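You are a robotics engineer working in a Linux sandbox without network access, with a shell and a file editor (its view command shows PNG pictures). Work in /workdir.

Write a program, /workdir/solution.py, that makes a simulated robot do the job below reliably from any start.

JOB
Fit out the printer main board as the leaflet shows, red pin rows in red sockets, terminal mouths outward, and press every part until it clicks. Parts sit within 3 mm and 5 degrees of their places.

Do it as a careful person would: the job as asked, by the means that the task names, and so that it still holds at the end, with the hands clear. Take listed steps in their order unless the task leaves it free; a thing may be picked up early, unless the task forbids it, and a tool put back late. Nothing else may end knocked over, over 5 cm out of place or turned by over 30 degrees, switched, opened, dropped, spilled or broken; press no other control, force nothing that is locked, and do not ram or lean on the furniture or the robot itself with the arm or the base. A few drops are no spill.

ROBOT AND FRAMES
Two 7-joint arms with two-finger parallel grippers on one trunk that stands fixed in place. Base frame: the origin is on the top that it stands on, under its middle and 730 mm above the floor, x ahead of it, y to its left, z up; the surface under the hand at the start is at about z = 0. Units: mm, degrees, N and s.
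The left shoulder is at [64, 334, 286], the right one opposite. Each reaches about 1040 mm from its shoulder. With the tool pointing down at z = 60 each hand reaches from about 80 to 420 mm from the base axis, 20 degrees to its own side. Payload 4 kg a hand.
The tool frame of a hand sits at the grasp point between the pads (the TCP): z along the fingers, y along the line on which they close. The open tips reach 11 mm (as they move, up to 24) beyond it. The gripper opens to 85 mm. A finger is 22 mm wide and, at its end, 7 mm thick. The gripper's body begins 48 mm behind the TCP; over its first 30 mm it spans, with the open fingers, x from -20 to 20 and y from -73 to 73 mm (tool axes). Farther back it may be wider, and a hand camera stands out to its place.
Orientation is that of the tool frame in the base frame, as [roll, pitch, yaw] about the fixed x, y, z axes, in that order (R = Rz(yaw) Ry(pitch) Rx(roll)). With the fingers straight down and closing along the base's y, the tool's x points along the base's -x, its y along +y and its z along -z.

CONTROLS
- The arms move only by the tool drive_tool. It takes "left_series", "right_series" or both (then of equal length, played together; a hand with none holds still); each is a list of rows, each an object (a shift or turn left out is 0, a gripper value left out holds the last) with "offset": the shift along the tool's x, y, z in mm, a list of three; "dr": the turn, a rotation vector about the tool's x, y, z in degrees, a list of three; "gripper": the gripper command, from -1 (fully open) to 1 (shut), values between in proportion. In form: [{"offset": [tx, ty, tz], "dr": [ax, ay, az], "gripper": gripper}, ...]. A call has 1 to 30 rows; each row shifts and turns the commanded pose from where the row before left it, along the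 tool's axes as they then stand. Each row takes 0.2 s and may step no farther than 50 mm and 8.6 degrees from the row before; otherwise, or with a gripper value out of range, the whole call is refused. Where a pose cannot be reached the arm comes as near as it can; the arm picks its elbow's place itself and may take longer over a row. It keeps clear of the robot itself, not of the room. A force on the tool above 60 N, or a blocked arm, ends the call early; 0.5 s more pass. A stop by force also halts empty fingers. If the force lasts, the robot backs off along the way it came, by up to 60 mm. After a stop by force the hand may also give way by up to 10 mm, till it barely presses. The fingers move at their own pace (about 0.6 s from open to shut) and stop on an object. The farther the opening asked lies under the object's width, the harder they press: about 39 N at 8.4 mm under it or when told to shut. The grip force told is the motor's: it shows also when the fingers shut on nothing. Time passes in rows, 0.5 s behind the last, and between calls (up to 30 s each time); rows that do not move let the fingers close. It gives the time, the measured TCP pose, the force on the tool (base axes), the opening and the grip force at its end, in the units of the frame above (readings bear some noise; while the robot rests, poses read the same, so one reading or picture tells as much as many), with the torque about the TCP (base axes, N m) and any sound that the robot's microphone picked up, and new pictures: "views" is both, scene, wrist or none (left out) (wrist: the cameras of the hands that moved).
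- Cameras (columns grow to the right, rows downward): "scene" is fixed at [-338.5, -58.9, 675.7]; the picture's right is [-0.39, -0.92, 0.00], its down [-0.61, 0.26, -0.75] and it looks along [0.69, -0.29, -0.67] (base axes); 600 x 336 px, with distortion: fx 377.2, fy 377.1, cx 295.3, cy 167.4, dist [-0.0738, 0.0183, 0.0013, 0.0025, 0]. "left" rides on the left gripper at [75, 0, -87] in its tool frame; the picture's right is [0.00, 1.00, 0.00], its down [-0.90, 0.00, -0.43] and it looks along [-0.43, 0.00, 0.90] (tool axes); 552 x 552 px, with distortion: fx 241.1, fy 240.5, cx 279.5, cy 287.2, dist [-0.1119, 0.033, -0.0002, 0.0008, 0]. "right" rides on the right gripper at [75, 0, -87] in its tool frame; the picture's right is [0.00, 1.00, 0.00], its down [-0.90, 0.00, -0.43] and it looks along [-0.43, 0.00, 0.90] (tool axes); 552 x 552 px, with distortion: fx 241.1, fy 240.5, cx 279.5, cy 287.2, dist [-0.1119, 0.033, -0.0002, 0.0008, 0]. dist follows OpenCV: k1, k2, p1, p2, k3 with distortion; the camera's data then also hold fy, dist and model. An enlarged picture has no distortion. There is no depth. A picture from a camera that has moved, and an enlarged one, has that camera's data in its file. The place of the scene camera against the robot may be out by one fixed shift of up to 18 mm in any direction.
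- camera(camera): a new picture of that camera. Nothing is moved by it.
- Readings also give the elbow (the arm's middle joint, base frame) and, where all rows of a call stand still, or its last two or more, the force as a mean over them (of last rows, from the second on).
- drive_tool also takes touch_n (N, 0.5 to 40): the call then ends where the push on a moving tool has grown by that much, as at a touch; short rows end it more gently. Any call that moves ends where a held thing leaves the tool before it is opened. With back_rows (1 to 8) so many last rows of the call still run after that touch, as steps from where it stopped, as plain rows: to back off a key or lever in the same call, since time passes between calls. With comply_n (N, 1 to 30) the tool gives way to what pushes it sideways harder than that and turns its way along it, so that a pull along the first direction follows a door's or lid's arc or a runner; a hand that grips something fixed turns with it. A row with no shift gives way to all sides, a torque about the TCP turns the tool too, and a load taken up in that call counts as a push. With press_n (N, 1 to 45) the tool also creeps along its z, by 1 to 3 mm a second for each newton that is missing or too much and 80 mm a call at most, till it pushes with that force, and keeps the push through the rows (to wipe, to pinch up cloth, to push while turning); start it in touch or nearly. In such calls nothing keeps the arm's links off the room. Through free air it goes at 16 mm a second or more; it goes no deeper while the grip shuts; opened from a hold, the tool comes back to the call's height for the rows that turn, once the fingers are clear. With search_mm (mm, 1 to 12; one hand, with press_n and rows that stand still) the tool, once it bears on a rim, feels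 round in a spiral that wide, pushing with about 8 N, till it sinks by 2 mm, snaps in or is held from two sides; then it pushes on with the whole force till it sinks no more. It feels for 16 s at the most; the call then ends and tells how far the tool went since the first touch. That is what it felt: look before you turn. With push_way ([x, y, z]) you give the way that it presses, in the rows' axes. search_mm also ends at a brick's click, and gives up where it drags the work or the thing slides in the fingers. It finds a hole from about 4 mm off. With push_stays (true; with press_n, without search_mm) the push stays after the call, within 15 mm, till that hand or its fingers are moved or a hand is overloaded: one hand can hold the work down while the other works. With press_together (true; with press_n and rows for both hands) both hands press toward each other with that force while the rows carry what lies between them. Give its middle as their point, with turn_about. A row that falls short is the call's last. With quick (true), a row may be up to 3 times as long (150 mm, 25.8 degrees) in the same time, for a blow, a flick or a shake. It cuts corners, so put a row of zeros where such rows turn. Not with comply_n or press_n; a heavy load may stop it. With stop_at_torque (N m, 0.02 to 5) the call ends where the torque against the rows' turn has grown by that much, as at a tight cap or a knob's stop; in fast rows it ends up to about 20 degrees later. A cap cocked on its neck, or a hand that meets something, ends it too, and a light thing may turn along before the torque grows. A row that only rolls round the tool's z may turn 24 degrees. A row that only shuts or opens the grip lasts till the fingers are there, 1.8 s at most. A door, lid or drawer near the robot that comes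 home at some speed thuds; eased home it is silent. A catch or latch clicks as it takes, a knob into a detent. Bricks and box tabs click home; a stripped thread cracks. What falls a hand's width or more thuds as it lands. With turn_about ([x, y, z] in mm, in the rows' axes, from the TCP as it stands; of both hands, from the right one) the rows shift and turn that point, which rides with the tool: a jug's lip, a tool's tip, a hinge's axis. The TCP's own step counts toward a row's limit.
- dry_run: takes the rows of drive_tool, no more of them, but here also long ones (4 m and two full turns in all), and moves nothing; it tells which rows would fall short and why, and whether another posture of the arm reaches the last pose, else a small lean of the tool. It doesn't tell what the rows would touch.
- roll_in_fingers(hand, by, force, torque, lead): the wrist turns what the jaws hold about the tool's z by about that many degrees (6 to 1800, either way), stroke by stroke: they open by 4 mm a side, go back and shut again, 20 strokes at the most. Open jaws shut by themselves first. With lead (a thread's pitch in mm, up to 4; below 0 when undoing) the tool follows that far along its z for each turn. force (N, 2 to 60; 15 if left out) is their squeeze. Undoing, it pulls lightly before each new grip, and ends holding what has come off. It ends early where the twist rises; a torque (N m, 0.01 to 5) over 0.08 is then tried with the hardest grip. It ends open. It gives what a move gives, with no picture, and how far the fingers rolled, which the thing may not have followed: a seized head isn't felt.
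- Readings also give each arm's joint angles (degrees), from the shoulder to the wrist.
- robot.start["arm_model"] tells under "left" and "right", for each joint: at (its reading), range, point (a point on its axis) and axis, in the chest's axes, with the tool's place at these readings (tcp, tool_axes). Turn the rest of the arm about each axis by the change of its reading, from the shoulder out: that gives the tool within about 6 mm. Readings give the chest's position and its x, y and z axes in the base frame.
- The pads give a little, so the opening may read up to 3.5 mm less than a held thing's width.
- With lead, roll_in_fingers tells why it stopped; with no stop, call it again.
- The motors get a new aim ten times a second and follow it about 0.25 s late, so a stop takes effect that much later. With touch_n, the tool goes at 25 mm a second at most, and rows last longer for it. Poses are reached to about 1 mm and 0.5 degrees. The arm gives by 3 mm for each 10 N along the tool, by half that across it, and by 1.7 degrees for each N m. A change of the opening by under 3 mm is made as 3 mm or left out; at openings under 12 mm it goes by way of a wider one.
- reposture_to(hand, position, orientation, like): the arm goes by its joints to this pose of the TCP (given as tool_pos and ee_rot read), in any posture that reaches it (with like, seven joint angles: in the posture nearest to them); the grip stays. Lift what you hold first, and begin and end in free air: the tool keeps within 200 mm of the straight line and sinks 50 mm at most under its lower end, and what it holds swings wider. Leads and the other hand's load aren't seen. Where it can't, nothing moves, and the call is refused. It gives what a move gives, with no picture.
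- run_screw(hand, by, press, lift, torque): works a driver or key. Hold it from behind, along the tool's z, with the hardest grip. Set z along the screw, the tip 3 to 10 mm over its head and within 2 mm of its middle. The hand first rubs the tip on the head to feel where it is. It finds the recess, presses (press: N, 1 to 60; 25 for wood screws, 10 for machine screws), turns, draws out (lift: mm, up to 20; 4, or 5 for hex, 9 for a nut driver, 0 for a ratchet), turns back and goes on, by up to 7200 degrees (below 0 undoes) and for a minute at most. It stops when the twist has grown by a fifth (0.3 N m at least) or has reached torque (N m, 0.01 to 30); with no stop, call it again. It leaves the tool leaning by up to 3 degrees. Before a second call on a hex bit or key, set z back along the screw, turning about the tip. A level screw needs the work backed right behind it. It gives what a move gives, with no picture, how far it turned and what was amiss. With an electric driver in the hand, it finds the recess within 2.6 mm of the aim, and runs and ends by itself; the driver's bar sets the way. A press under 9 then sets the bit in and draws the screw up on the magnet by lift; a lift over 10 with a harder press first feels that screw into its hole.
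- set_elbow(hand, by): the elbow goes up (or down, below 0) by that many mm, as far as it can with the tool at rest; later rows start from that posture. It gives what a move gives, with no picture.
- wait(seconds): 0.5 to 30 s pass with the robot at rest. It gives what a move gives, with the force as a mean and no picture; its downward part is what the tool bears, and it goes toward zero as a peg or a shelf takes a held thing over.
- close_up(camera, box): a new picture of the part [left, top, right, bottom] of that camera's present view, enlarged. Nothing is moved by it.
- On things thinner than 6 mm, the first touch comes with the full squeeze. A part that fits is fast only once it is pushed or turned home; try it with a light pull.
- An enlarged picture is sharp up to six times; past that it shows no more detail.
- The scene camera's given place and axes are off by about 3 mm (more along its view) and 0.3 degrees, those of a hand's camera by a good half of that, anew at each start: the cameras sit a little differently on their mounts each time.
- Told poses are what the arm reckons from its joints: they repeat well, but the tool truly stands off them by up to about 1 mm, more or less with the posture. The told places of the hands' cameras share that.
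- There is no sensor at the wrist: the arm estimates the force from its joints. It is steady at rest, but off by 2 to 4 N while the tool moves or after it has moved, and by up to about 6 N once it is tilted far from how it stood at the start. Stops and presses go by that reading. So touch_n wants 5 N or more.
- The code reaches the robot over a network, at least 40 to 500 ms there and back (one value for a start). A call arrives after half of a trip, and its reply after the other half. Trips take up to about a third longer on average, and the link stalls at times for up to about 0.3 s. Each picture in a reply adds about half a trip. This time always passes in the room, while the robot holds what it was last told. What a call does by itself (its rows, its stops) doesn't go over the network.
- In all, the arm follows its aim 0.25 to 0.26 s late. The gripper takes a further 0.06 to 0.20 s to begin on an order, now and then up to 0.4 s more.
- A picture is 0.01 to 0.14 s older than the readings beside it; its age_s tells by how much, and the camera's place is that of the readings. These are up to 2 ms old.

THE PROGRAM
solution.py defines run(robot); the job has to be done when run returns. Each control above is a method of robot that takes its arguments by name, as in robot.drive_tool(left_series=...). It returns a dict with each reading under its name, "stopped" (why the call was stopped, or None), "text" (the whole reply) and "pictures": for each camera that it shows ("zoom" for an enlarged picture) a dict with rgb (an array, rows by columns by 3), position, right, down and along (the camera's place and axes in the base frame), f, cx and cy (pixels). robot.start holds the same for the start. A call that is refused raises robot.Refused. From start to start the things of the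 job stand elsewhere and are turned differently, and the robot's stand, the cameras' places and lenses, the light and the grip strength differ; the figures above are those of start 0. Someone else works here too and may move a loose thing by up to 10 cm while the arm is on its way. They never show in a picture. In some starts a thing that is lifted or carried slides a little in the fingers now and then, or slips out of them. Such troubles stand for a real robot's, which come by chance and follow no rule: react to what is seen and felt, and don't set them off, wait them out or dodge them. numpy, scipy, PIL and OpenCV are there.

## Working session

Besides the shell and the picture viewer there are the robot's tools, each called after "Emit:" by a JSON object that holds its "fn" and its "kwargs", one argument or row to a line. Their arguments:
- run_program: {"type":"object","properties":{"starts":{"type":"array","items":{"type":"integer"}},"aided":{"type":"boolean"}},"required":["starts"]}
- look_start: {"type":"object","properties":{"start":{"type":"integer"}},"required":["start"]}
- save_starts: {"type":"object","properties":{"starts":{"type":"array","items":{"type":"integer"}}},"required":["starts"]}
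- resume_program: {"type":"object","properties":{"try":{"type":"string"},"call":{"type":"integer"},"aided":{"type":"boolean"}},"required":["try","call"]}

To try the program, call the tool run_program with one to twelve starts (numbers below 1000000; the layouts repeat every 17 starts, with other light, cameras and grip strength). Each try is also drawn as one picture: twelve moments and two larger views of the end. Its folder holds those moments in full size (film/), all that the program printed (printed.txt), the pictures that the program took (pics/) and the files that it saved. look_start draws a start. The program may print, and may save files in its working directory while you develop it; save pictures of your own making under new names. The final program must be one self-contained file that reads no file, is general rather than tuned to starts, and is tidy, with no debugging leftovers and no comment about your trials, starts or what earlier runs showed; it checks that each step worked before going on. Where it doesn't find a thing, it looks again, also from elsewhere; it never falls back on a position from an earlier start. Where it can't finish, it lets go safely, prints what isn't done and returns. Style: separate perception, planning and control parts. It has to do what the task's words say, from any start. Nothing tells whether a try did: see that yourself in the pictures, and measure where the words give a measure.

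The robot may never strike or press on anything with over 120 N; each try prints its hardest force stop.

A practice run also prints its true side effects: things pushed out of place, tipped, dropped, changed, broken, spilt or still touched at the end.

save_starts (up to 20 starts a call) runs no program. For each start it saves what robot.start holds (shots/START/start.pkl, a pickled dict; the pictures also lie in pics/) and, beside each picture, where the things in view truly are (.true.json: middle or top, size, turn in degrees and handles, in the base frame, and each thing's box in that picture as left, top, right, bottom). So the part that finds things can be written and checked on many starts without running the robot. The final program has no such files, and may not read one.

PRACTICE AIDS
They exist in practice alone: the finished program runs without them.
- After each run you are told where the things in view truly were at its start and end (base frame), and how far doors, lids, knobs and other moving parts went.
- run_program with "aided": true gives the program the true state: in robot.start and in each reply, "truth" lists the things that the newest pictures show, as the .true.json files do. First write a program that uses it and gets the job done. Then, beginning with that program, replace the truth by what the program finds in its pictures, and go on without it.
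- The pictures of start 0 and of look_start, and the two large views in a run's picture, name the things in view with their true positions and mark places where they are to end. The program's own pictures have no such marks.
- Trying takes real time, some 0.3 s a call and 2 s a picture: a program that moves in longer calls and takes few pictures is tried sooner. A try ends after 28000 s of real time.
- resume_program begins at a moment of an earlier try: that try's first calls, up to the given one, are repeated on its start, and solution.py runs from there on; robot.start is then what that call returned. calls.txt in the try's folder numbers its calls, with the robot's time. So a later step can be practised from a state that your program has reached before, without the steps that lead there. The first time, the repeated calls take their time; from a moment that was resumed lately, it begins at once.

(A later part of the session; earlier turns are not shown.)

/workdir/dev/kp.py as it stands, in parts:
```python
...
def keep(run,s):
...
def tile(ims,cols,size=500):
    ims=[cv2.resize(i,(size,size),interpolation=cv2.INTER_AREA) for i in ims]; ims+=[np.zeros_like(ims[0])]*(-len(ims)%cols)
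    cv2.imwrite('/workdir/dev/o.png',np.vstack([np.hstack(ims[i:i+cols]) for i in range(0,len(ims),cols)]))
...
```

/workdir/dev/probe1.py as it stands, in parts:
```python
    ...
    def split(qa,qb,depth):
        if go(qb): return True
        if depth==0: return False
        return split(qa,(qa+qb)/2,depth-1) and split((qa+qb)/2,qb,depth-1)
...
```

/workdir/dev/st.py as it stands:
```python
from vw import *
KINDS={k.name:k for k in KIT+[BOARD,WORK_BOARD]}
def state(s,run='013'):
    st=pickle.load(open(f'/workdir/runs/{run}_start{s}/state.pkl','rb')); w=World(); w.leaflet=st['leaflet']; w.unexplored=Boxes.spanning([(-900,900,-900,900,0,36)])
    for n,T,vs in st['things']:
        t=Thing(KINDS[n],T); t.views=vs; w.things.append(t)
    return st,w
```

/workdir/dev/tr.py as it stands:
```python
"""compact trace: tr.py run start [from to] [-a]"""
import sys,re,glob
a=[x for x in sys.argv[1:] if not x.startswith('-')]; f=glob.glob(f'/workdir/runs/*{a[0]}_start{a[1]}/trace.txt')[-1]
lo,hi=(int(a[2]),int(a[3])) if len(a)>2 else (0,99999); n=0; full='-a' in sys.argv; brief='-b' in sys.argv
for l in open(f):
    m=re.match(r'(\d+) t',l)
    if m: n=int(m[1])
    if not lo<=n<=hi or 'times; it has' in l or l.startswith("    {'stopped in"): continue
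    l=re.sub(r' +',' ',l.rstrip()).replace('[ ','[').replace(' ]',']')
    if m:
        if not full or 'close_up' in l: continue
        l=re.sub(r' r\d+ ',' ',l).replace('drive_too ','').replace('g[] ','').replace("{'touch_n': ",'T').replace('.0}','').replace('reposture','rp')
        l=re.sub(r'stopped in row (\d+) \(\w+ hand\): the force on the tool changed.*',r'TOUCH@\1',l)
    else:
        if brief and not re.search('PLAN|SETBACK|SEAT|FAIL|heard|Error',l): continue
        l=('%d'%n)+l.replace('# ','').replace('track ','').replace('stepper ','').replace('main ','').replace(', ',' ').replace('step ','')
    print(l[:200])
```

```bash
cd /workdir; python3 dev/tr.py 020 6 450 487 -a | cut -c1-200; grep -A12 -- "--- 465" runs/020_start6/texts.txt | cut -c1-400 | head -8; grep -h REFUSED runs/020_start*/trace.txt | cut -c1-200
```

```text
450 rec yellow fuse 2 [392. -26. 16.] m 0.98 s 0.88 True err [-0.62 -0.95 1.2] tilt 96/97
450 PLAN yellow fuse yellow fuse t96 r w19 s90 21>3 [572 27] c33.3 [391. -17. 33.] 1s
451 t1134.7 rp l -> p[270.2 -112.8 184.9] F[0.6 1.6 -1.6] gap 12.2
452 t1140.3 rp l -> p[276.2 -50.1 204.3] F[0.9 0. 0.2] gap 12.2
453 t1142.6 rp l -> p[268.3 -58.4 244.2] F[-0.7 0.3 -1.3] gap 12.2
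454 t1148.3 rp l -> p[258.8 65.1 323.9] F[0.2 -0.4 0.5] gap 12.2
455 t1151.5 rp l -> p[250.6 151. 349.4] F[1.2 -0.1 -0.9] gap 12.2
456 t1156.9 rp r -> p[362.5 -570.1 212.7] F[0.4 -0.5 0.6] gap 27.0
457 t1162.0 rp r -> p[414.6 -354.7 275.1] F[-0.5 -1.9 2.9] gap 27.0
458 t1165.4 rp r -> p[283.1 -294.3 83.6] F[0.3 -1.1 -0.1] gap 27.0
459 t1167.0 r 1 rows [0 0 0] g[0.41] -> p[283.1 -294.4 83.7] F[0.3 -1.2 -0.2] gap 23.9
460 yellow fuse m 0.75 s 0.79 [-0.86 0.32 0.75] [1.6 0.1 0.2] err [-1.72 -1. 1.45] tilt 98/97 pre [-0.62 -0.95 1.2] tilt 96/97
461 t1168.9 r 1 rows [-1.38 -0.9 -0.32] T9 -> p[281.7 -295.1 83.8] F[-1.1 0.8 2.1] gap 23.9
462 t1171.4 r 8 rows [-4.39 -0.09 29.68] T9 -> p[273.7 -288.1 55.8] F[-1.7 1.3 -0.2] gap 23.9
463 t1172.9 r 1 rows [0 0 0] g[1.0] -> p[274.6 -288.6 55.9] F[0.9 -0.9 -0.4] gap 17.9
464 t1174.6 r 4 rows [4.37 0.09 -29.53] -> p[282.2 -294.8 84.5] F[1.5 -0.7 0.9] gap 17.9
465 t1177.0 rp r -> p[361.7 -347.6 78.9] F[1.6 -1.1 -0.7] gap 0.0 stopped (right hand): the held thing left the tool; the commanded pose is now the measured one
465 {'stopped (right hand)': 'the held thing left the tool; the commanded pose is now the measured one'}
465 SETBACK the right arm did not get to where it should
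466 t1178.1 r 1 rows [0 0 0] g[1.0] -> p[361.2 -347.2 79.] F[1.7 -1.1 -0.6] gap 0.0
467 t1179.3 r 1 rows [0 0 0] g[1.0] -> p[361.2 -347.2 79.] F[1.7 -1.1 -0.6] gap 0.0
468 t1180.8 r 1 rows [0 0 0] g[0.84] -> p[361.2 -347.2 78.9] F[1.7 -1. -0.6] gap 8.0
468 SETBACK the right arm did not get to where it should
469 t1185.1 rp r -> p[336. -424.9 185.1] F[-1.3 -1. 0.1] gap 8.0
471 t1189.8 rp r -> p[390.4 -429.9 88.3] F[0.7 -1.9 0.2] gap 8.0
473 t1195.0 rp r -> p[438. -389.7 145.] F[-0.6 -0.8 2.1] gap 8.0
474 t1199.3 rp r -> p[307.9 -354.2 113.4] F[0.5 -1.5 0.2] gap 8.0
475 rec yellow fuse 2 [465. -28. 16.] m 0.80 s 0.81 True err [-0.7 -0.44 1.85] tilt 85/87
475 PLAN yellow fuse yellow fuse t87 l ROUGH tl-0 w20 s87 0>0 [227 15] c37.7 [467. -31. 14.] 1s
476 t1211.8 rp r -> p[260.7 -660. 340.2] F[1.8 -0.1 1.] gap 8.0
477 t1215.1 rp l -> p[300.4 85.2 287.5] F[-0.4 0. 1.1] gap 12.2
478 t1221.2 rp l -> p[264.5 27.3 281.1] F[0.2 -1.2 0.6] gap 12.2
479 t1226.2 rp l -> p[304.2 -346.1 76.5] F[-0.1 0.1 0.5] gap 12.2
480 t1227.5 l 1 rows [0 0 0] g[0.39] -> p[303.9 -347.4 76.8] F[0.3 -0.5 0.5] gap 25.8
481 yellow fuse m 0.99 s 0.83 [-0.16 0.16 -0.51] [-0.0 -0.8 -0.6] err [-0.8 -1.03 0.3] tilt 87/87 pre [-0.7 -0.44 0.17] tilt 87/87
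482 t1229.3 l 1 rows [0.07 0.45 -0.03] T9 -> p[303.8 -347.5 77.1] F[0.5 -0.3 1.] gap 25.8
483 t1232.2 l 10 rows [-0.39 0.02 40.] T9 -> p[304. -347.4 36.4] F[-0.4 -0.5 1.2] gap 25.8
484 t1233.7 l 1 rows [0 0 0] g[1.0] -> p[304.6 -347.6 41.] F[0.6 1.8 6.7] gap 0.0
485 t1235.5 l 1 rows [0 0 0] g[0.39] -> p[304.5 -347.3 41.] F[1.1 0.5 0.1] gap 25.8
485 SETBACK the fingers did not close on the yellow fuse
486 t1237.4 l 5 rows [0.39 -0.02 -39.92] -> p[304.2 -347.8 77.3] F[-0.5 0.2 -2.1] gap 25.8
486 SETBACK the fingers did not close on the yellow fuse
487 t1241.2 rp l -> p[271.4 -213.9 197.7] F[0. -1.7 0.] gap 25.8
487 Traceback (most recent call last):
487 File "/workdir/dev/go.py" line 39 in go
487 f.fill(seat); tr.say('SEAT',seat.kind.name,f.is_filled(seat))
487 ~~~~~~^^^^^^
487 File "/workdir/dev/lib.py" line 2672 in fill
487 self.scout.provide(seat.kind)
487 ~~~~~~~~~~~~~~~~~~^^^^^^^^^^^
487 File "/workdir/dev/lib.py" line 2405 in provide
487 self.find_part(thing)
487 ~~~~~~~~~~~~~~^^^^^^^
487 File "/workdir/dev/lib.py" line 2377 in find_part
487 self.search(part.kind [place] 10)
487 ~~~~~~~~~~~^^^^^^^^^^^^^^^^^^^^^^^^
487 File "/workdir/dev/lib.py" line 2372 in search
487 in_vain = self.follow_leads([self.crew.look(place 160 280 slant=slant)] True in_vain)
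487 ~~~~~~~~~~~~~~^^^^^^^^^^^^^^^^^^^^^^^^^^^^^^
487 File "/workdir/dev/lib.py" line 2252 in look
487 return self.picture(arm place radius)
487 ~~~~~~~~~~~~^^^^^^^^^^^^^^^^^^^^
487 File "/workdir/dev/lib.py" line 2236 in picture
487 view other = arm.look(place radius) self.other(arm)
487 ~~~~~~~~^^^^^^^^^^^^^^^
487 File "/workdir/dev/lib.py" line 2157 in look
487 picture = self.link.call("close_up" camera=self.name box=box)["pictures"]["zoom"]
487 ~~~~~~~~~~~~~~^^^^^^^^^^^^^^^^^^^^^^^^^^^^^^^^^^^^^^^
487 File "/workdir/dev/log.py" line 12 in call2
487 r=call(c,**k); s.n+=1
487 File "/workdir/dev/log.py" line 28 in call2
487 if time.time()-s.t0>s.limit: s.limit=1e9; raise TimeoutError('real time limit')
487 ^^^^^^^^^^^^^^^^^^^^^^^^^^^^^^^^^^^^^
487TimeoutError: real time limit
487
--- 465
t: 1177.0
left_tool_pos: [250.4, 150.6, 349.7]
left_ee_rot: [-179.7, 0.0, -134.7]
left_contact_force: [1.3, -0.3, -0.8]
left_torque: [-0.03, 0.15, -0.03]
left_finger_gap: 12.2
left_finger_force: 0.1
  # REFUSED reposture_to right [-49.  35. -20. 140.  87. -25.  -9.] it found no way there; nothing moved
  # REFUSED reposture_to right [-57.  13. -64. 140.  61.   3.  -6.] it found no way there; nothing moved
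  # REFUSED reposture_to left [ 53.  61.   0.  75.  84. -29. -59.] it found no way there; nothing moved
  # REFUSED reposture_to left [ 53.  61.   0.  75.  84. -29. -59.] it found no way there; nothing moved
  # REFUSED reposture_to right [-51.  53. -10.  96. -30.  74. 153.] it found no way there; nothing moved
  # REFUSED reposture_to left [75. 42.  0. 92.  8. 50. 54.] it found no way there; nothing moved
  # REFUSED reposture_to right [-19.  19. -26. 140.  95.   7.  32.] it found no way there; nothing moved
  # REFUSED reposture_to right [-19.  19. -26. 140.  95.   7.  32.] it found no way there; nothing moved
  # REFUSED reposture_to right [-47.  24. -50. 131.  12.  37.  41.] it found no way there; nothing moved
  # REFUSED reposture_to right [-43.  44. -10. 105. 156. -63. 151.] it found no way there; nothing moved
  # REFUSED reposture_to left [  96.   60.    0.   91. -109.  -69.   30.] it found no way there; nothing moved
  # REFUSED reposture_to left [ 96.  48.  16. 105. -96. -27. -10.] it found no way there; nothing moved
  # REFUSED reposture_to left [-53. -22. -90. 100. -26.  82. 110.] it found no way there; nothing moved
  # REFUSED reposture_to left [ 70.  42.  10.  98. -89.  13.  67.] it found no way there; nothing moved
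  # REFUSED reposture_to left [ 60.  47. -10.  94. -31. -11.  24.] it found no way there; nothing moved
  # REFUSED reposture_to left [  98.   59.    0.   94. -110.  -68.   29.] it found no way there; nothing moved
  # REFUSED reposture_to left [ 81.  27.  -3. 134. -66. -24.  29.] it found no way there; nothing moved
  # REFUSED reposture_to left [  79.   37.  -20.  105. -134.  -54.  112.] it found no way there; nothing moved
  # REFUSED reposture_to right [-51.  53. -10.  96. -30.  74. 152.] it found no way there; nothing moved
  # REFUSED reposture_to left [ 56.  50.   0.  82. -40.  50. -75.] it found no way there; nothing moved
  # REFUSED reposture_to left [ 64.  40.  -6. 101. -60.  16. -50.] it found no way there; nothing moved
  # REFUSED reposture_to left [ 60.  23.  -5. 130. -72.  10.   4.] it found no way there; nothing moved
  # REFUSED reposture_to left [ 69.  19.  -9. 137. -44. -12. -23.] it found no way there; nothing moved
  # REFUSED reposture_to right [-17.  13. -10. 137.  -4.  39.  61.] it found no way there; nothing moved
  # REFUSED reposture_to right [-31.  13. -10. 139.  41.  12.  29.] it found no way there; nothing moved
  # REFUSED reposture_to left [ 70.  46.   0.  77.   0.  57. -25.] it found no way there; nothing moved
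  # REFUSED reposture_to left [ 52.  62. -10.  74. -23.  89. 150.] it found no way there; nothing moved
  # REFUSED reposture_to left [ 52.  62. -10.  74. -23.  89. 150.] it found no way there; nothing moved
  # REFUSED reposture_to right [ 23.  24.   0. 123.   7.  55.  15.] it found no way there; nothing moved
  # REFUSED reposture_to right [-12.  27.   2. 129.  51.   9.  -4.] it found no way there; nothing moved
```

```bash
cd /workdir; cat src/55_plan.py
```

```text
# ======================================================================
# Planning: transfers
# ======================================================================

ONE_MORE = 4.0          # the cost of any transfer besides the one into the seat
LAST_RESORT = 30.0      # that of a rough grip, or of moving a neighbour out of the way


class Stop:
    """A tool pose at which a part is taken or left; it is reached from a posture that lies by a height along a way from it."""

    def __init__(self, tool, way, height, posture, strain):
        self.tool, self.way, self.height, self.posture, self.cost = tool, way, height, posture, strain_cost(strain)


class Transfer:
    """One arm takes a part in one grip and leaves it at a goal pose: on a level, or in a carrier's seat."""

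    def __init__(self, arm, part, grip, pick, put, goal, cost, seat=None, carrier=None):
        self.arm, self.part, self.grip, self.pick, self.put, self.goal = arm, part, grip, pick, put, goal
        self.seat, self.carrier = seat, carrier
        self.cost = cost + pick.cost + put.cost + joint_travel(pick.posture, put.posture) / 2
        self.way = None         # the postures that carry the part from above the pick to above the put


def strain_cost(strain):
    return 0.4 * strain


def cheapest(options):
    """Best-first search. An option is a cost with a transfer, or a least cost with a generator of finer options."""
    heap, order = [], itertools.count()
    while not isinstance(options, Transfer):
        for cost, option in options:
            if np.isfinite(cost):
                heapq.heappush(heap, (cost, next(order), option))
        if not heap:
            return None
        options = heapq.heappop(heap)[2]
    return options


class Planner:
    """Finds the next transfer toward filling a seat, in the world as it is known just now."""

    def __init__(self, crew, seat, failures=()):
        self.crew, self.world, self.seat, self.failures = crew, crew.world, seat, failures
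        self.arms = list(crew.arms.values())
        self.free_spots, self.lying_poses = functools.cache(self.free_spots), functools.cache(self.lying_poses)

    def next_transfer(self):
        parts = self.world.loose(self.seat.kind)
        neighbours = [thing for thing in self.world.loose() if thing.kind is not BRIDGE
                      and any(0 < np.linalg.norm(thing.middle - part.middle) < 45 + thing.kind.shape.radius for part in parts)]
        return cheapest([(0, self.into_seat(part)) for part in parts]
                        + [(2 * ONE_MORE, self.onto_level(part)) for part in parts]
                        + [(LAST_RESORT, self.into_the_open(part, LAST_RESORT)) for part in parts]
                        + [(LAST_RESORT + 8, self.into_the_open(thing, LAST_RESORT + 8)) for thing in neighbours])

    def obstacles(self, *without):
        return sum((arm.reach.base for arm in self.arms), self.world.obstacles(*without))

    def stop(self, arm, T, boxes, part, ways, near=None):
        """How an arm, with boxes that ride with its tool, comes to the pose T along one of some ways; None if it can't."""
        obstacles, all_round = self.crew.obstacles(arm, part), self.crew.obstacles(arm) + self.world.unexplored
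        postures = arm.reach.postures(T, obstacles, near)[0][:4]
        for way in ways if len(postures) else ():
            heights = np.arange(20, 141, 10)
            raised = boxes.at([moved(T, height * way) for height in heights])
            passes, stays = (raised.clearances(others + arm.reach.base, 15).reshape(len(heights), -1).min(axis=1) > room
                             for others, room in ((obstacles, 1.5), (all_round, TRAVEL_MARGIN + 2)))
            for height in heights[np.logical_and.accumulate(passes) & stays][:1]:
                for q, strain in zip(postures, arm.reach.strain(postures)):
                    for share in (0.5, 1):
                        q = None if q is None else arm.reach.follow(q, moved(T, share * height * way))
                    if q is not None and arm.reach.slack(q[None], all_round)[0] > 0:
                        return Stop(T, way, height, q, strain)
        return None

    def pick_stop(self, arm, part, grip):
        T = part.pose @ grip.tool
        in_stand = self.world.stand_of(part)
        return self.stop(arm, T, grip.hand(True), part, [part.pose[:3, 2]] if in_stand else ways_out(T))

    def put_stop(self, arm, kind, grip, goal, part=None, way=None, near=None):
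        T = goal @ grip.tool
        return self.stop(arm, T, grip.hand(False) + kind.solid.at(grip.hold), part, ways_out(T) if way is None else [way], near)

    def carried(self, transfer):
        """A transfer with its way through the air, if there is one; the higher that is, the more it costs."""
        arm, part, grip = transfer.arm, transfer.part, transfer.grip
        transfer.way = arm.reach.path(transfer.pick.posture, transfer.put.posture, self.crew.obstacles(arm, part) + self.world.unexplored,
                                      hand_boxes(grip.width) + part.kind.solid.at(grip.hold), LOW_WAYS)
        if transfer.way:
            yield transfer.cost + max(arm.reach.kin.forward(np.array(transfer.way))[2][:, 2, 3].max() - 150, 0) / 100, transfer

    def families(self, part, grips, which, extra):
        """Some grips on a part by families: the least cost in each, its most promising grips and their costs so far."""
        up = part.pose[2, :3]
        room = grips.heights(which, up) + part.pose[2, 3]
        room[:, :2] -= self.world.level_under(part.solid.corners()).min()
        costs = grips.costs[which] + extra + lean_cost(-grips.tools[which, :3, 2] @ up)
        for failure in self.failures:
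            if failure.part.kind is part.kind:
                costs += ONE_MORE * (np.sum(grips.holds[which, :3, :3] * failure.grip.hold[:3, :3], axis=(1, 2)) > 2.95)
        over_bench = costs + crowding_cost(np.minimum(room, 6))
        room[:, 2:] -= WORK_BOARD_SIZE[2]
        over_board = costs + crowding_cost(np.minimum(room, 6))
        few = np.union1d(grips.best_of_families(which, over_bench, 30), grips.best_of_families(which, over_board, 40))
        for family in np.unique(grips.families[which[few]]):
            some = few[grips.families[which[few]] == family]
            yield over_bench[some].min(), which[some], costs[some]

    def sockets(self):
        """The ways into the seat, and for a fuse into a stand: seat, carrier, goal pose, grips and their costs."""
        seats = [(self.seat, 0)] + [(seat, 2 * ONE_MORE) for kind, seat in IN_STAND.items() if kind is self.seat.kind]
        for seat, extra in seats:
            for carrier, (index, pose) in itertools.product(self.world.all(seat.carrier), enumerate(seat.poses)):
                which, costs = seat_grips(seat, index)
                yield seat, carrier, carrier.pose @ pose, which, costs + extra

    def seat_crowding(self, which, carrier, goal, part=None):
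        grips, way = grips_of(self.seat.kind), goal[:3, 2]
        return (grips.crowding(which, goal, self.obstacles(part, carrier), False, way)
                + grips.crowding(which, goal, carrier.solid, False, way) / 4)

    def into_seat(self, part):
        grips = grips_of(part.kind)

        def by_family(which, costs, seat, carrier, goal):
            costs = costs + grips.crowding(which, part.pose, self.obstacles(part), True)
            costs += self.seat_crowding(which, carrier, goal, part)
            for arm in self.arms:
                yield costs.min(), by_arm(arm, grips[which[costs.argmin()]], costs.min(), seat, carrier, goal)

        def by_arm(arm, grip, cost, seat, carrier, goal):
            pick = self.pick_stop(arm, part, grip)
            put = pick and self.put_stop(arm, part.kind, grip, goal, part, goal[:3, 2], pick.posture)
            if put:
                transfer = Transfer(arm, part, grip, pick, put, goal, cost, seat, carrier)
                yield transfer.cost, self.carried(transfer)

        for seat, carrier, goal, allowed, extra in self.sockets():
            for least, which, costs in self.families(part, grips, allowed, extra):
                yield least + 1.5, by_family(which, costs, seat, carrier, goal)

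    def last_steps(self, taking):
        """The best grips into a socket, given each grip's cost of taking the part: cost, grip and arms."""
        grips, options, steps = grips_of(self.seat.kind), [], []
        for _, carrier, goal, which, costs in self.sockets():
            costs = costs + grips.costs[which] + taking[which]
            few = grips.best_of_families(which, costs, 12)
            which, costs = which[few], costs[few] + self.seat_crowding(which[few], carrier, goal)
            options += [(costs[i], grips[which[i]], goal) for i in grips.best_of_families(which, costs, 1)]
        for cost, grip, goal in sorted(options, key=lambda option: option[0]):
            if steps and cost > min(step[0] for step in steps) + 1.5:
                break
            puts = [(arm, self.put_stop(arm, self.seat.kind, grip, goal, way=goal[:3, 2])) for arm in self.arms]
            steps += [(cost + put.cost, grip, [arm]) for arm, put in puts if put]
        return steps

    def next_steps(self):
        """For each side that the part may lie on, the best grips to go on with: cost of all that follows, grip, arms."""
        grips = grips_of(self.seat.kind)
        steps = last = [self.last_steps(taking) for taking, _, _ in grips.on_sides]
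        for _ in range(2):
            onward = [putting + min((step[0] for step in some), default=np.inf)
                      for (_, putting, _), some in zip(grips.on_sides, steps)]
            steps = []
            for (taking, _, _), own in zip(grips.on_sides, last):
                costs = ONE_MORE + 3 + grips.costs + taking + np.min(onward, axis=0)
                some = own + [(costs[i], grips[i], self.arms) for i in grips.best_of_families(grips.every, costs, 1)[:4]]
                some.sort(key=lambda step: step[0])
                steps.append([step for step in some[:6] if step[0] < some[0][0] + 2])
        return steps

    def free_spots(self, part):
        """Places on the work board with room to set a part down, and their costs."""
        board, (length, width, height) = self.world.the(WORK_BOARD), WORK_BOARD_SIZE
        spots = apply(board.pose, [(x, y, height) for x in np.arange(-length / 2 + 30, length / 2 - 29, 20)
                                   for y in np.arange(-width / 2 + 30, width / 2 - 29, 20)])
        room = (self.world.solids(part, board) + board.solid[1:]).distances(spots).min(axis=1) - min(part.kind.shape.radius, 30)
        costs = 30 / np.clip(room, 1, 45) + np.linalg.norm(spots - part.middle, axis=1) / 400
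        kept = []
        for i in np.argsort(costs):
            if room[i] > 10 and all(np.linalg.norm(spots[i] - spots[k]) > 35 for k in kept):
                kept.append(i)
        return spots[kept], costs[kept]

    def awkwardness(self, arms, part, grip, poses, picking):
        """A rough cost of a grip on a part at each of many poses: how near things are, and how the arm is strained."""
        tools, boxes = poses @ grip.tool, grip.hand(picking)
        room = boxes.at(tools).clearances(self.obstacles(part), 12).reshape(len(tools), len(boxes))
        costs = crowding_cost(np.minimum(room + np.repeat([2, 0], [2, len(boxes) - 2]), 12))
        free = np.isfinite(costs)
        costs[free] += strain_cost(np.min([arm.reach.least_strains(tools[free]) for arm in arms], axis=0))
        return costs

    def spread_out(self, part, R):
        """Poses of a part at the free spots, turned by R and then every way about the vertical, and their costs."""
        (spots, costs), spins = self.free_spots(part), UPRIGHT[::5]
        poses = np.array([lying(part.kind, spin @ R, spot) for spot in spots for spin in spins]).reshape(-1, 4, 4)
        return poses, np.repeat(costs, len(spins))

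    def lying_poses(self, part, side):
        """The best poses of a part on one of its sides to go on from: cost, pose and the step that follows."""
        (poses, costs), steps = self.spread_out(part, aligning(part.kind.rests[side], Z)), self.next_steps[side]
        onward = np.array([costs + cost - 0.5 + self.awkwardness(arms, part, grip, poses, True) for cost, grip, arms in steps])
        costs, which = onward.min(axis=0), onward.argmin(axis=0)
        return [(costs[i], poses[i], steps[which[i]]) for i in np.argsort(costs)[:200] if np.isfinite(costs[i])]

    def onto_level(self, part):
        """Ways to set a part down on a side and at a place from which its seat is nearer."""
        grips = grips_of(part.kind)

        def by_family(side, which, costs, onward):
            costs = costs + grips.crowding(which, part.pose, self.obstacles(part), True)
            best = which[costs.argmin()]
            for arm in self.arms:
                yield costs.min() + onward, by_arm(arm, side, grips[best], grips.on_sides[side][2][best], costs.min())

        def by_arm(arm, side, grip, up, cost):
            pick = self.pick_stop(arm, part, grip)
            places = self.lying_poses(part, side) if pick else ()
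            if places:
                tipped, height = aligning(up, part.kind.rests[side]), WORK_BOARD_SIZE[2]
                goals = np.array([lying(part.kind, T[:3, :3] @ tipped, (*apply(T, part.kind.shape.middle)[:2], height))
                                  for _, T, _ in places])
                costs = cost - 0.5 + self.awkwardness([arm], part, grip, goals, False) + [place[0] for place in places]
                for i in np.argsort(costs)[:12]:
                    yield costs[i] + pick.cost + 0.3, by_goal(arm, grip, pick, goals[i], costs[i], *places[i][1:])

        def by_goal(arm, grip, pick, goal, cost, landed, step):
            put = self.put_stop(arm, part.kind, grip, goal, part, near=pick.posture)
            with self.world.supposing(part, landed):
                leads_on = put and any(self.pick_stop(next_arm, part, step[1]) for next_arm in step[2])
            if leads_on:
                transfer = Transfer(arm, part, grip, pick, put, goal, cost - put.cost)
                yield transfer.cost, self.carried(transfer)

        for side, ((_, putting, _), steps) in enumerate(zip(grips.on_sides, self.next_steps)):
            for least, which, costs in self.families(part, grips, grips.every, putting + ONE_MORE) if steps else ():
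                yield least + steps[0][0] + 1.5, by_family(side, which, costs, steps[0][0] + 1.5)

    def into_the_open(self, part, extra):
        """Ways to take a part in any grip and leave it, no matter how it falls, at a free spot somewhere else."""
        grips = rough_grips(part)

        def by_family(which, costs):
            costs = costs + grips.crowding(which, part.pose, self.obstacles(part), True, -part.pose[:3, :3] @ grips.holds[which[0], 2, :3])
            for arm in self.arms:
                yield costs.min() + 2, by_arm(arm, grips[which[costs.argmin()]], costs.min())

        def by_arm(arm, grip, cost):
            pick = self.pick_stop(arm, part, grip)
            if pick:
                goals, costs = self.spread_out(part, part.pose[:3, :3])
                lowest = (grip.hand(False).at(grip.tool).corners() @ part.pose[2, :3]).min() + goals[:, 2, 3]
                goals[:, 2, 3] += np.maximum(WORK_BOARD_SIZE[2] + 2 - lowest, 0)
                costs = cost + costs + self.awkwardness([arm], part, grip, goals, False)
                costs[np.linalg.norm(goals[:, :3, 3] - part.pose[:3, 3], axis=1) < 70] = np.inf
                for i in np.argsort(costs)[:12]:
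                    yield costs[i] + pick.cost, by_goal(arm, grip, pick, goals[i], costs[i])

        def by_goal(arm, grip, pick, goal, cost):
            put = self.put_stop(arm, part.kind, grip, goal, part, near=pick.posture)
            if put:
                transfer = Transfer(arm, part, grip, pick, put, goal, cost - put.cost)
                yield transfer.cost, self.carried(transfer)

        for least, which, costs in self.families(part, grips, grips.every, extra) if grips else ():
            yield least + 2, by_family(which, costs)

    def press_stop(self, part, point):
        """An arm and a stop for pressing a point of a part home with the tips of the shut fingers; None if there is none."""
        options, hand = [], hand_boxes(0)
        for yaw, lean, arm in itertools.product(range(0, 360, 90), (0, 15, -15), self.arms):
            T = part.pose @ frame(pointing_down(yaw, lean), point) @ shift(PAD_HALF_WIDTH * np.sign(-lean), 0, -tip_reach(0))
            cost = crowding_cost(hand.at(T).clearances(self.obstacles(part), 6)[None])[0] + abs(lean) / 5
            stop = np.isfinite(cost) and self.stop(arm, T, hand, part, [part.pose[:3, 2]])
            if stop:
                options.append((cost + stop.cost + joint_travel(stop.posture, arm.posture), arm, stop))
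        return min(options, key=lambda option: option[0])[1:] if options else None


def ways_out(T):
    """The ways in which a hand at the pose T can leave a part that lies between its pads: upward, or backward."""
    upward = unit(Z - T[2, 1] * T[:3, 1])
    return upward, unit(upward - T[:3, 2]), -T[:3, 2]


def lying(kind, R, spot):
    """The pose of a part, turned by R, whose middle is above a spot and whose lowest corner is level with it."""
    middle, lowest = R @ kind.shape.middle, (kind.solid.corners() @ R[2]).min()
    return frame(R, np.subtract(spot, (middle[0], middle[1], lowest)))
```

```bash
cd /workdir; export OMP_NUM_THREADS=1; cat dev/t_plan.py; cat dev/fake.py | head -40; cat dev/mkworld.py | head -50; sed -n 135,230p src/27_find.py
```

```text
from st import *
from fake import Fake
import time
def world(s):
    out,leaf=pickle.load(open(f'/workdir/dev/worlds/{s}.pkl','rb')); w=World(); w.leaflet=leaf; w.unexplored=Boxes.spanning([(-900,900,-900,900,0,36)])
    for n,T in out:
        t=Thing(KINDS[n],T)
        if all(np.linalg.norm(t.middle-x.middle)>5 for x in w.all(t.kind)): w.things.append(t)
    w.things+=[Thing(STAND,w.the(WORK_BOARD).pose@shift(*at)) for at in STAND_PLACES]
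    return w
def lean(T): return np.degrees(np.arccos(min(1,-T[2,2])))*(1 if T[2,0]>0 else -1)
def desc(t):
    g=t.grip.hold; return 't%.0f %s w%.0f s%.0f %.0f>%.0f %s c%.1f'%(np.degrees(np.arccos(np.clip(t.part.pose[2,2],-1,1))),t.arm.name[0]+("" if t.grip.square else " ROUGH tl%.0f"%np.degrees(np.arcsin(t.pick.tool[2,1]))),t.grip.width,np.degrees(np.arccos(min(1,-g[2,2]))),lean(t.pick.tool),lean(t.put.tool),t.seat.carrier.name[-5:] if t.seat else apply(inverse(BENCH),t.goal[:3,3])[:2].round().astype(int),t.cost)
def play(s,w,quiet=False):
    c=Crew(Fake(s),w); t00=time.time(); n=0; worst=0
    for seat in STEPS:
        out=[]; bad=False
        if not [x for x in w.loose() if x.kind is seat.kind]: continue
        for k in range(5):
            t0=time.time(); t=Planner(c,seat).next_transfer(); worst=max(worst,time.time()-t0)
            if not t:
                bad=True; out.append('NONE '+str([(apply(inverse(BENCH),x.middle).round(),round(np.degrees(np.arccos(np.clip(x.pose[2,2],-1,1))))) for x in w.all(seat.kind) if not x.seat])); break
            n+=1; bad|=bool(t.seat) and t.cost>(23 if seat.slant>45 else 10)
            with w.supposing(t.part,shift(z=-500)):
                way=t.arm.reach.path(t.pick.posture,t.put.posture,c.obstacles(t.arm)+w.unexplored,hand_boxes(t.grip.width)+t.part.kind.solid.at(t.grip.hold))
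            top=max(t.arm.reach.kin.forward(q)[2][0][2,3] for q in way) if way else -1; bad|=top<0 or top>220 or not t.grip.square
            out.append(('' if t.part.kind is seat.kind else t.part.kind.name+' ')+desc(t)+' p%d/%.0f %.0fs'%(len(way or []),top,time.time()-t0))
            if t.seat is seat: t.part.pose=t.goal; t.part.seat=seat; break
            t.part.pose=t.goal if t.seat else w.settled(t.part.kind,laid_flat(t.part.kind,t.goal))
        if not quiet or bad or len(out)>3: print(s,seat.kind.name[:6],' | '.join(out),flush=True)
    print(s,'transfers',n,'time %.0f worst %.0f'%(time.time()-t00,worst),flush=True)
if __name__=='__main__':
    for s in sys.argv[1:]:
        if s!='q': play(int(s),world(s),'q' in sys.argv)
import sys; sys.path.insert(0,'/workdir/dev')
from lib import *
import pickle,json,glob
class Fake:
    """kinematic stand-in for dry checks"""
    class Refused(Exception): pass
    def __init__(s,n):
        s.start=pickle.load(open(f'/workdir/shots/{n}/start.pkl','rb')); th={}
        for f in glob.glob(f'/workdir/shots/{n}/pics/*.true.json'):
            for t in json.load(open(f))['things']: th[t['name'],tuple(t['centre'])]=t
        s.start['truth']=list(th.values()); s.r={k:v for k,v in s.start.items() if k not in('pictures',)}; s.r.update(stopped=None,text='')
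        s.reach={h:Reach(Kinematics(s.start['arm_model'][h],np.array(s.start['chest position']))) for h in HANDS}; s.n=0
    def set(s,h,q):
        T=s.reach[h].kin.forward(q)[2][0]; s.r[h+'_joint angles']=np.degrees(q); s.r[h+'_tool_pos']=T[:3,3]; s.r[h+'_ee_rot']=Rotation.from_matrix(T[:3,:3]).as_euler('xyz',degrees=True)
    def T(s,h): return frame(Rotation.from_euler('xyz',s.r[h+'_ee_rot'],degrees=True).as_matrix(),s.r[h+'_tool_pos'])
    def reposture_to(s,hand,position,orientation,like): s.n+=1; s.set(hand,np.radians(like)); return dict(s.r)
    def drive_tool(s,**k):
        for h in HANDS:
            for row in k.get(h+'_series',[]):
                if 'gripper' in row: s.r[h+'_finger_gap']=42.5*(1-row['gripper'])
                if 'offset' in row:
                    T=s.T(h)@frame(Rotation.from_rotvec(row['dr'],degrees=True).as_matrix(),row['offset']); s.set(h,s.reach[h].follow(np.radians(s.r[h+'_joint angles']),T))
        return dict(s.r)
    def close_up(s,camera,box):
        C=s.T(camera)@CAMERA_MOUNT
        return {'text':'','pictures':{'zoom':dict(rgb=np.zeros((8,8,3),np.uint8),f=500,cx=4,cy=4,position=C[:3,3],right=C[:3,0],down=C[:3,1],along=C[:3,2])}}
from st import *
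cal={**pickle.load(open('/workdir/dev/cal_0.pkl','rb')),**pickle.load(open('/workdir/dev/cal_8.pkl','rb'))}
BY={'stepper driver':[DRIVER],'radio module':[RADIO],'board fuse':[RED_FUSE,YELLOW_FUSE],'terminal block':[GREEN_TERMINAL,ORANGE_TERMINAL],'fan bridge':[BRIDGE],'driver fan':[FAN]}
for s in map(int,sys.argv[1:]):
    if s==9:
        st,w=state(9); out=[(t.kind.name,t.pose) for t in w.things]; leaf=w.leaflet
    else:
        D,tr=data(s); w=World()
        for vs in D.values():
            for v in vs: v.correct(cal[s,v.hand][0])
        leaf=leaflet_boxes(find_leaflet(D['leaf'])[0]); wb=find_work_board(D['survey'])[0]; w.things=[Thing(WORK_BOARD,wb)]
        out=[('work board',wb),('main board',w.settled(BOARD,cal[s,'right'][1]))]
        for tag,vs in D.items():
            if isinstance(tag,tuple) and tag[0] in BY:
                r=max((recognise(k,vs,np.array(tag[1])) for k in BY[tag[0]]),key=lambda x:x.merit)
                print('R',s,r.kind.name.replace(' ','_'),'%.2f %.2f %.1f'%(r.match,r.support,np.linalg.norm(apply(r.pose,r.kind.shape.middle)-tag[1])),tag[1])
                if r.credible: out.append((r.kind.name,w.settled(r.kind,r.pose)))
                else: print(s,tag,'not credible %.2f %.2f'%(r.match,r.support))
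    pickle.dump((out,leaf),open(f'/workdir/dev/worlds/{s}.pkl','wb')); print(s,len(out),flush=True)
    best = np.array([350, 10, 0.0])
    for blur, reach, degrees in ((2.5, np.arange(-120, 121, 4), np.arange(-20, 20.1, 1)),
                                 (1.2, np.arange(-5, 5.1, 0.5), np.arange(-1, 1.01, 0.1))):
        picture, found = cv2.GaussianBlur(rim, (0, 0), blur), []
        middles = best[:2] + np.array(list(itertools.product(reach, reach)))
        for yaw in best[2] + degrees:
            cells = middles[:, None] + outline @ turn(Z, yaw)[:2, :2].T - (u[0, 0], v[0, 0])
            votes = cv2.remap(picture, cells.astype(np.float32), None, cv2.INTER_LINEAR).mean(axis=1)
            found.append((votes.max(), *middles[votes.argmax()], yaw))
        share, *best = max(found)
        best = np.array(best)
    return BENCH @ frame(turn(Z, best[2]), (*best[:2], 0)), share


def find_leaflet(views):
    """The middle of the leaflet's foot as a pose, and how well two views agree on it.

    They agree on the sheet's sloping plane, and its two lowest drawings lie evenly about its middle.
    """
    width, height = LEAFLET_SIZE
    slope = turn(X, -LEAFLET_LEAN) @ Z

    def details(blur):
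        found = []
        for view in views:
            grey, known = view.smooth.mean(axis=2), ~view.covered(view.arms.grown(3))
            detail = cv2.GaussianBlur(grey, (0, 0), blur) - cv2.GaussianBlur(grey, (0, 0), 3 * blur)
            found.append(np.tanh(detail / 0.03) * known)
        return found

    def agreement(pictures, T, xs, step):
        points = apply(T, xs[:, None, None] * X + np.arange(15, height, step)[:, None] * slope)
        return np.prod([np.multiply(*view.sample(picture, points)) for view, picture in zip(views, pictures)], axis=0)

    best = (150.0, 0.0)
    for blur, step, shifts, degrees in ((4, 12, np.arange(-130, 151, 6), np.arange(-36, 37, 2)),
                                        (1.5, 6, np.arange(-8, 8.1, 1), np.arange(-2, 2.1, 0.25))):
        pictures, xs = details(blur), np.arange(-260, 261, step)
        best = max(itertools.product(best[0] + shifts, best[1] + degrees),
                   key=lambda at: agreement(pictures, BENCH @ frame(turn(Z, at[1]), (380, at[0], 0)), xs, step).sum())
    T, xs = BENCH @ frame(turn(Z, best[1]), (380, best[0], 0)), np.arange(-450, 451, 2)
    foot_row = agreement(pictures, T, xs, 2)[:, :36].mean(axis=1)
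    drawings = np.exp(-((np.abs(xs) - width / 4) / 50) ** 4)
    fits = np.convolve(foot_row, drawings / drawings.sum(), "same")
    return T @ shift(xs[fits.argmax()]), fits.max()


def leaflet_boxes(T):
    width, height = LEAFLET_SIZE
    sheet = Boxes.spanning([(-width / 2 - 12, width / 2 + 12, -3, 40, -10, height + 5)])
    return (sheet.at(frame(turn(X, -LEAFLET_LEAN))) + Boxes.spanning([(-width / 2 - 12, width / 2 + 12, 130, 200, 0, 220)])).at(T)


class Lead:
    """A patch of colour that no known thing accounts for."""

    def __init__(self, colour, place, area, purity):
        self.colour, self.place, self.area = colour, place, area
        self.strength = area * purity


LEAST_AREA = {NAVY: 25, RED: 14, YELLOW: 40, LIME: 50, ORANGE: 50, BLACK: 450}


def find_leads(view, known, colour):
    """The patches of a colour in a view that lie on the bench and outside the known boxes."""
    like, chroma, leads = likeness(view.smooth, colour), np.ptp(view.smooth, axis=2), []
    if colour == NAVY:
        like = np.maximum(like, likeness(view.smooth, BLUE))
    mask = ((like > 0.6) & ~view.covered(view.arms + known)).astype(np.uint8)
    if colour in (BLACK, LIME):
        mask = cv2.morphologyEx(mask, cv2.MORPH_OPEN, np.ones((5, 5)))
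    count, labels, sizes, centres = cv2.connectedComponentsWithStats(mask)
    purity = np.maximum(0.12 - chroma, 0) if colour == BLACK else chroma
    purities = np.bincount(labels.ravel(), purity.ravel() ** 2, count) / np.maximum(sizes[:, cv2.CC_STAT_AREA], 1)
    for pixels, centre, purity in zip(sizes[1:, cv2.CC_STAT_AREA], centres[1:], purities[1:]):
        place = view.on_level(centre, 16)
        area = pixels / view.scale(place) ** 2
        u, v, _ = apply(inverse(BENCH), place)
        if area > LEAST_AREA[colour] and -150 < u < 780 and -330 < v < WALL_CLEAR_TO:
            leads.append(Lead(colour, place, area, purity))
    return leads


def densest_place(red):
    """The middle of the densest group of red patches, which the main board's sockets make."""
    if not red:
        return None
    places, areas = np.array([lead.place for lead in red]), np.array([lead.area for lead in red])
    near = np.linalg.norm(places[:, None] - places, axis=2) < 65
    group = near[np.argmax(near @ areas)]
    return np.average(places[group], axis=0, weights=areas[group])
```

```bash
cd /workdir; cat > dev/ts.py <<'E'
"""track statistics"""
import sys,re,glob,numpy as np,collections
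R=collections.defaultdict(list)
for f in sorted(glob.glob(f'/workdir/runs/*{sys.argv[1]}_start*/trace.txt')):
    s=f.split('start')[1].split('/')[0]; n=0
    for l in open(f):
        m=re.match(r'(\d+) t',l)
        if m: n=int(m[1])
        m=re.match(r'  # track (.*) m ([\d.]+) s ([\d.]+) (FAIL)? ?step (\[.*?\]) (\[.*?\]) err \[(.*?)\] tilt (\d+)/(\d+) pre \[(.*?)\]',l)
        if m:
            e=np.array(m[7].split(),float); p=np.array(m[10].split(),float); st=np.array(eval(m[5]))
            R[m[1]].append((float(m[2]),float(m[3]),np.linalg.norm(e[:2]),e[2],np.linalg.norm(st)))
            if np.linalg.norm(st)>2.5 or np.linalg.norm(e[:2])>2.2 or abs(e[2])>2.5 or float(m[2])+float(m[3])<0.95: print(s,n,m[1][:10],m[2],m[3],m[4] or '','step',st.round(1),'err',e.round(1),'pre',p.round(1),m[8],m[9])
for k,v in R.items():
    v=np.array(v); print(k,len(v),'m',np.percentile(v[:,0],[2,10,50]).round(2),'s',np.percentile(v[:,1],[2,10,50]).round(2),'exy',np.percentile(v[:,2],[50,90]).round(2),'ez',np.percentile(v[:,3],[10,50,90]).round(2))
E
python3 dev/ts.py 020
```

```text
0 220 stepper dr 0.74 0.82  step [-2.7 -0.3  0. ] err [-1.1  1.   0. ] pre [-1.3 -1.7  0. ] 0 0
0 439 yellow fus 0.34 0.48 FAIL step [-0.3 -0.5  0.8] err [ 0.7 -0.4  3.7] pre [ 1.3 -0.6  3.1] 19 6
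0 453 main board 0.56 0.05 FAIL step [2.2 0.3 0.4] err [ -2.6  60.  -30.3] pre [ -4.1  60.  -30.7] 3 14
1 238 stepper dr 0.85 0.82  step [ 0.9 -0.2 -0. ] err [-2.  1. -0.] pre [-2.8  1.5  0. ] 0 0
1 332 stepper dr 0.32 0.56 FAIL step [-0.3 -0.1 -0.1] err [-1.2  0.9  0.3] pre [-1.7  0.8  0.9] 118 118
1 358 stepper dr 0.35 0.59  step [-0.1 -0.2  0.1] err [-1.2  0.3  0.2] pre [-1.1  0.3  0.4] 119 120
1 472 main board 0.54 0.34  step [-0.  -0.1  0.1] err [-0.2  1.   0. ] pre [-0.1  1.1 -0. ] 0 0
13 195 stepper dr 0.22 0.05 FAIL step [ 0.  -3.6  0.3] err [-7.5 -9.8  8.1] pre [ -5.4 -11.1   8.1] 104 180
13 218 stepper dr 0.43 0.48  step [-0.3 -0.2  0. ] err [1.2 0.6 0.7] pre [1.2 0.8 0.5] 117 116
13 416 radio modu 0.61 0.30  step [ 0.1 -0.1  0.1] err [0.8 1.  0.2] pre [0.7 1.1 0.1] 0 1
13 529 yellow fus 0.98 0.87  step [-0.2  3.4 -3.3] err [-0.5 -1.1  1.4] pre [1.8 1.5 4.8] 1 0
13 532 yellow fus 0.96 0.73  step [-2.5 -1.6  0.1] err [ 2.3 -1.4  1.5] pre [-0.5 -1.1  1.4] 2 0
16 166 stepper dr 0.90 0.89  step [ 2.6 -0.1  0. ] err [ 0.9 -0.8  0. ] pre [ 3.5 -0.9  0. ] 0 0
16 308 stepper dr 0.85 0.54  step [ 0.1 -0.3  2.5] err [-0.1  0.2  2.6] pre [0.2 0.1 0.1] 8 7
16 420 red fuse 1.00 0.85  step [-0.2 -0.2 -1. ] err [ 1.9  1.6 -1. ] pre [ 2.4  1.7 -0.1] 1 0
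16 440 red fuse 0.96 0.69  step [5.8 0.3 4.9] err [ 4.4 -3.9  4.6] pre [ 0.7  0.  -0.2] 7 7
16 452 yellow fus 0.97 0.82  step [ 0.1  0.3 -4.4] err [ 1.  -0.1  0.2] pre [4.6 2.4 0.2] 87 87
16 488 yellow fus 0.15 0.02 FAIL step [ 0.3 -0.1  0.5] err [15.8 14.1 14.7] pre [15.9 13.9 14.2] 0 87
3 306 stepper dr 0.35 0.56  step [ 0.1  0.5 -0.2] err [ 1.  -0.5  0.4] pre [ 1.3 -0.8  0.7] 113 113
4 242 main board 0.51 0.34  step [-0.4  0.3  0. ] err [1.4 1.4 0. ] pre [1.5 0.9 0. ] 0 0
4 251 main board 0.50 0.34  step [ 0.6 -0.2 -0.1] err [ 1.8  0.8 -0. ] pre [1.4 1.4 0. ] 0 0
4 293 main board 0.66 0.38  step [ 2.9 -0.4 -0.1] err [ 1.6  0.5 -0.1] pre [-0.2  2.8 -0. ] 0 0
4 397 main board 0.52 0.29  step [-0.1  0.1 -0.1] err [1.1 0.8 0. ] pre [0.9 0.7 0.2] 0 0
4 407 main board 0.48 0.26 FAIL step [ 0.5  0.1 -0. ] err [1.5 0.6 0. ] pre [1.1 0.8 0. ] 0 0
5 372 stepper dr 0.75 0.73  step [-5.3  0.5  0.9] err [0.6 0.4 0.6] pre [-1.2  3.3  0.4] 107 107
5 394 stepper dr 0.83 0.78  step [0.2 2.7 0.1] err [-0.6 -0.7  0.1] pre [-0.3  2.   0. ] 0 0
6 183 stepper dr 0.89 0.86  step [2.8 0.1 0.1] err [ 0.1 -1.1  0.1] pre [-2.5 -0.2  0. ] 0 0
stepper driver 308 m [0.45 0.7  0.86] s [0.48 0.57 0.78] exy [1.2  1.72] ez [-0.37  0.15  0.71]
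main board 112 m [0.51 0.66 0.81] s [0.3  0.38 0.49] exy [1.1  1.65] ez [-0.72 -0.09  0.47]
radio module 27 m [0.58 0.67 0.81] s [0.36 0.47 0.63] exy [1.1  1.63] ez [-0.36 -0.01  1.08]
red fuse 38 m [0.83 0.92 0.98] s [0.6  0.66 0.8 ] exy [1.15 1.89] ez [-0.73  0.16  0.85]
yellow fuse 49 m [0.33 0.71 0.96] s [0.38 0.51 0.77] exy [1.18 1.92] ez [-0.27  0.22  1.57]
green terminal 6 m [0.84 0.86 0.92] s [0.67 0.7  0.82] exy [1.03 1.53] ez [-0.48 -0.32  0.05]
orange terminal 1 m [0.99 0.99 0.99] s [0.67 0.67 0.67] exy [1.17 1.17] ez [-0.49 -0.49 -0.49]
```

```bash
cd /workdir; cat > dev/tf.py <<'E'
"""push statistics"""
import sys,re,glob,numpy as np
for f in sorted(glob.glob(f'/workdir/runs/*{sys.argv[1]}_start*/trace.txt')):
    s=f.split('start')[1].split('/')[0]; kind=None; rec=None; out={}
    for l in open(f):
        m=re.match(r'  # PLAN (\w+)',l)
        if m: kind=m[1]; rec=None
        m=re.match(r'(\d+) t.* -> p\[(.*?)\] F\[(.*?)\]',l)
        if m:
            p=np.array(m[2].split(),float); F=np.array(m[3].split(),float)
            if "'touch_n': 6" in l: rec=[(p,F)]
            elif rec is not None: rec.append((p,F))
        if "'heard'" in l and rec:
            k=int(np.argmax([x[1][2] for x in rec])); a=rec[-2] if len(rec)>1 else rec[0]
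            out.setdefault(kind,[]).append('%.0f-%.0f/l%.0f/d%.1f/x%.1f'%(a[1][2],rec[-1][1][2],np.linalg.norm((a[1]-rec[0][1])[:2]),rec[0][0][2]-rec[-1][0][2],np.linalg.norm((rec[0][0]-rec[-1][0])[:2]))); rec=None
    print(s,' '.join(k+':'+','.join(v) for k,v in out.items()))
E
python3 dev/tf.py 020; python3 dev/tf.py 018
```

```text
0 stepper:17-23/l6/d1.3/x0.3,16-22/l4/d1.6/x0.3,15-21/l5/d1.3/x0.5,14-22/l4/d1.3/x0.0,20-27/l8/d1.5/x0.6 radio:25-28/l8/d5.8/x0.8 red:15-15/l6/d5.1/x0.1
1 stepper:17-25/l5/d1.4/x0.3,18-22/l5/d1.5/x0.6,25-30/l9/d1.9/x0.7,18-24/l7/d1.1/x0.3,7-22/l1/d4.6/x0.6 radio:25-29/l9/d5.9/x0.6 red:14-15/l1/d5.7/x0.1
13 stepper:12-25/l1/d1.4/x0.6,16-26/l1/d1.4/x0.4,20-34/l3/d1.4/x0.4,13-25/l1/d1.2/x0.5,18-33/l3/d1.3/x0.2 radio:24-29/l3/d5.2/x1.0 red:27-26/l10/d7.2/x3.1
16 stepper:16-25/l1/d1.5/x0.3,2-14/l0/d1.5/x0.4,18-26/l2/d1.5/x0.5,17-27/l3/d1.1/x0.5,17-31/l2/d1.4/x0.6 radio:33-38/l4/d6.6/x1.4 red:13-16/l3/d5.1/x1.2
3 stepper:17-22/l3/d1.3/x0.9,15-21/l5/d1.0/x0.0,23-27/l9/d2.7/x1.3,7-14/l3/d1.1/x0.1,3-16/l0/d1.4/x0.1 radio:13-16/l4/d4.7/x0.2 red:18-21/l7/d6.3/x0.3 yellow:9-11/l3/d4.9/x1.1 green:14-20/l5/d2.1/x0.6
4 stepper:10-18/l3/d1.3/x0.0,8-15/l3/d1.4/x0.1,24-31/l10/d1.8/x0.5,15-22/l5/d1.3/x0.1
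5 stepper:18-26/l4/d1.4/x0.1,18-24/l5/d0.9/x0.2,24-31/l9/d1.6/x0.3,15-22/l5/d1.3/x0.2,15-29/l1/d1.5/x0.2 radio:14-17/l4/d4.8/x0.5 red:8-12/l0/d5.5/x0.4
6 stepper:17-24/l3/d1.2/x0.6,11-18/l3/d1.4/x0.1,26-30/l8/d1.8/x1.0,15-22/l5/d1.7/x0.7,24-29/l9/d1.7/x1.2 radio:23-25/l8/d5.9/x0.3 red:9-12/l2/d4.8/x0.0
0 orange:9-16/l4/d1.8/x0.6 fan:26-29/l10/d3.5/x0.9,18-30/l2/d2.6/x0.1
13 radio:29-32/l4/d5.7/x1.2 fan:-0-15/l0/d0.9/x0.2,2-16/l0/d1.4/x0.3
6 red:18-21/l7/d4.7/x0.7
9 stepper:23-31/l8/d1.6/x0.6,13-22/l4/d1.5/x0.2,19-28/l7/d1.8/x0.3
```

```bash
cd /workdir; export OMP_NUM_THREADS=1; cat > dev/t25.py <<'E'
from kp import *
ims=[]
for x in keep('020',4):
    if x[1]=='rec' and x[2]=='main board' and x[0] in (44,413):
        for v in x[4][:5]:
            im=cv2.resize(v.rgb[...,::-1].copy(),(400,400),interpolation=cv2.INTER_AREA); cv2.putText(im,'%s'%(x[0]),(4,16),0,0.55,(255,255,0),2); ims.append(im)
tile(ims[:8],4,350)
E
python3 dev/t25.py && echo ok; cat src/20_view.py | head -60
```

```text
ok
# ======================================================================
# Perception: pictures and colours
# ======================================================================

# colour: hue, its spread, least saturation, least brightness
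HUES = {RED: (0, 11, 0.32, 0.07), ORANGE: (23.5, 11.5, 0.28, 0.08), YELLOW: (50, 11, 0.36, 0.20),
        GOLD: (42, 14, 0.33, 0.08), LIME: (129, 12, 0.28, 0.07), GREEN: (140, 22, 0.17, 0.04),
        BLUE: (217, 14, 0.50, 0.08), NAVY: (225, 16, 0.34, 0.08)}


def ramp(value, middle, width):
    return np.clip((value - middle) / width + 0.5, 0, 1)


class View:
    """A picture without distortion, with the pose of the camera that took it."""

    def __init__(self, rgb, f, cx, cy, told, mount_error, opening):
        self.rgb, self.f, self.centre = rgb, float(f), np.array([cx, cy], float)
        self.told, self.opening = told, opening
        self.tool = told @ inverse(CAMERA_MOUNT)
        self.fingers = finger_boxes(opening).grown(0.4).at(self.tool)
        self.arms = self.fingers    # all of the robot that may show
        self.correct(mount_error)

    def correct(self, mount_error):
        self.pose = self.told @ mount_error
        self.eye = self.pose[:3, 3]

    def local(self, points):
        return (np.asarray(points, float) - self.eye) @ self.pose[:3, :3]

    def project(self, points):
        p = self.local(points)
        return self.centre + self.f * p[..., :2] / np.maximum(p[..., 2:], 1e-3)

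    def rays(self, pixels):
        xy = (np.asarray(pixels, float) - self.centre) / self.f
        return unit(np.concatenate([xy, np.ones(xy.shape[:-1] + (1,))], axis=-1) @ self.pose[:3, :3].T)

    def on_level(self, pixels, z):
        """Where the pixels' rays meet the level z."""
        rays = self.rays(pixels)
        return self.eye + rays * ((z - self.eye[2]) / np.minimum(rays[..., 2:], -1e-3))

    def inside(self, pixels, border=0):
        rows, columns = self.rgb.shape[:2]
        u, v = pixels[..., 0], pixels[..., 1]
        return (u >= border) & (v >= border) & (u <= columns - 1 - border) & (v <= rows - 1 - border)

    def scale(self, point):
        """Pixels to the millimetre at a point."""
        return self.f / self.local(point)[..., 2]

    def covered(self, boxes):
        """Mask of the pixels that boxes in front of the camera cover."""
        rows, columns = self.rgb.shape[:2]
        pixels = np.stack(np.meshgrid(np.arange(1, columns, 3), np.arange(1, rows, 3)), axis=-1)
        rays = self.rays(pixels.reshape(-1, 2))
        mask = np.zeros(len(rays), bool)
```

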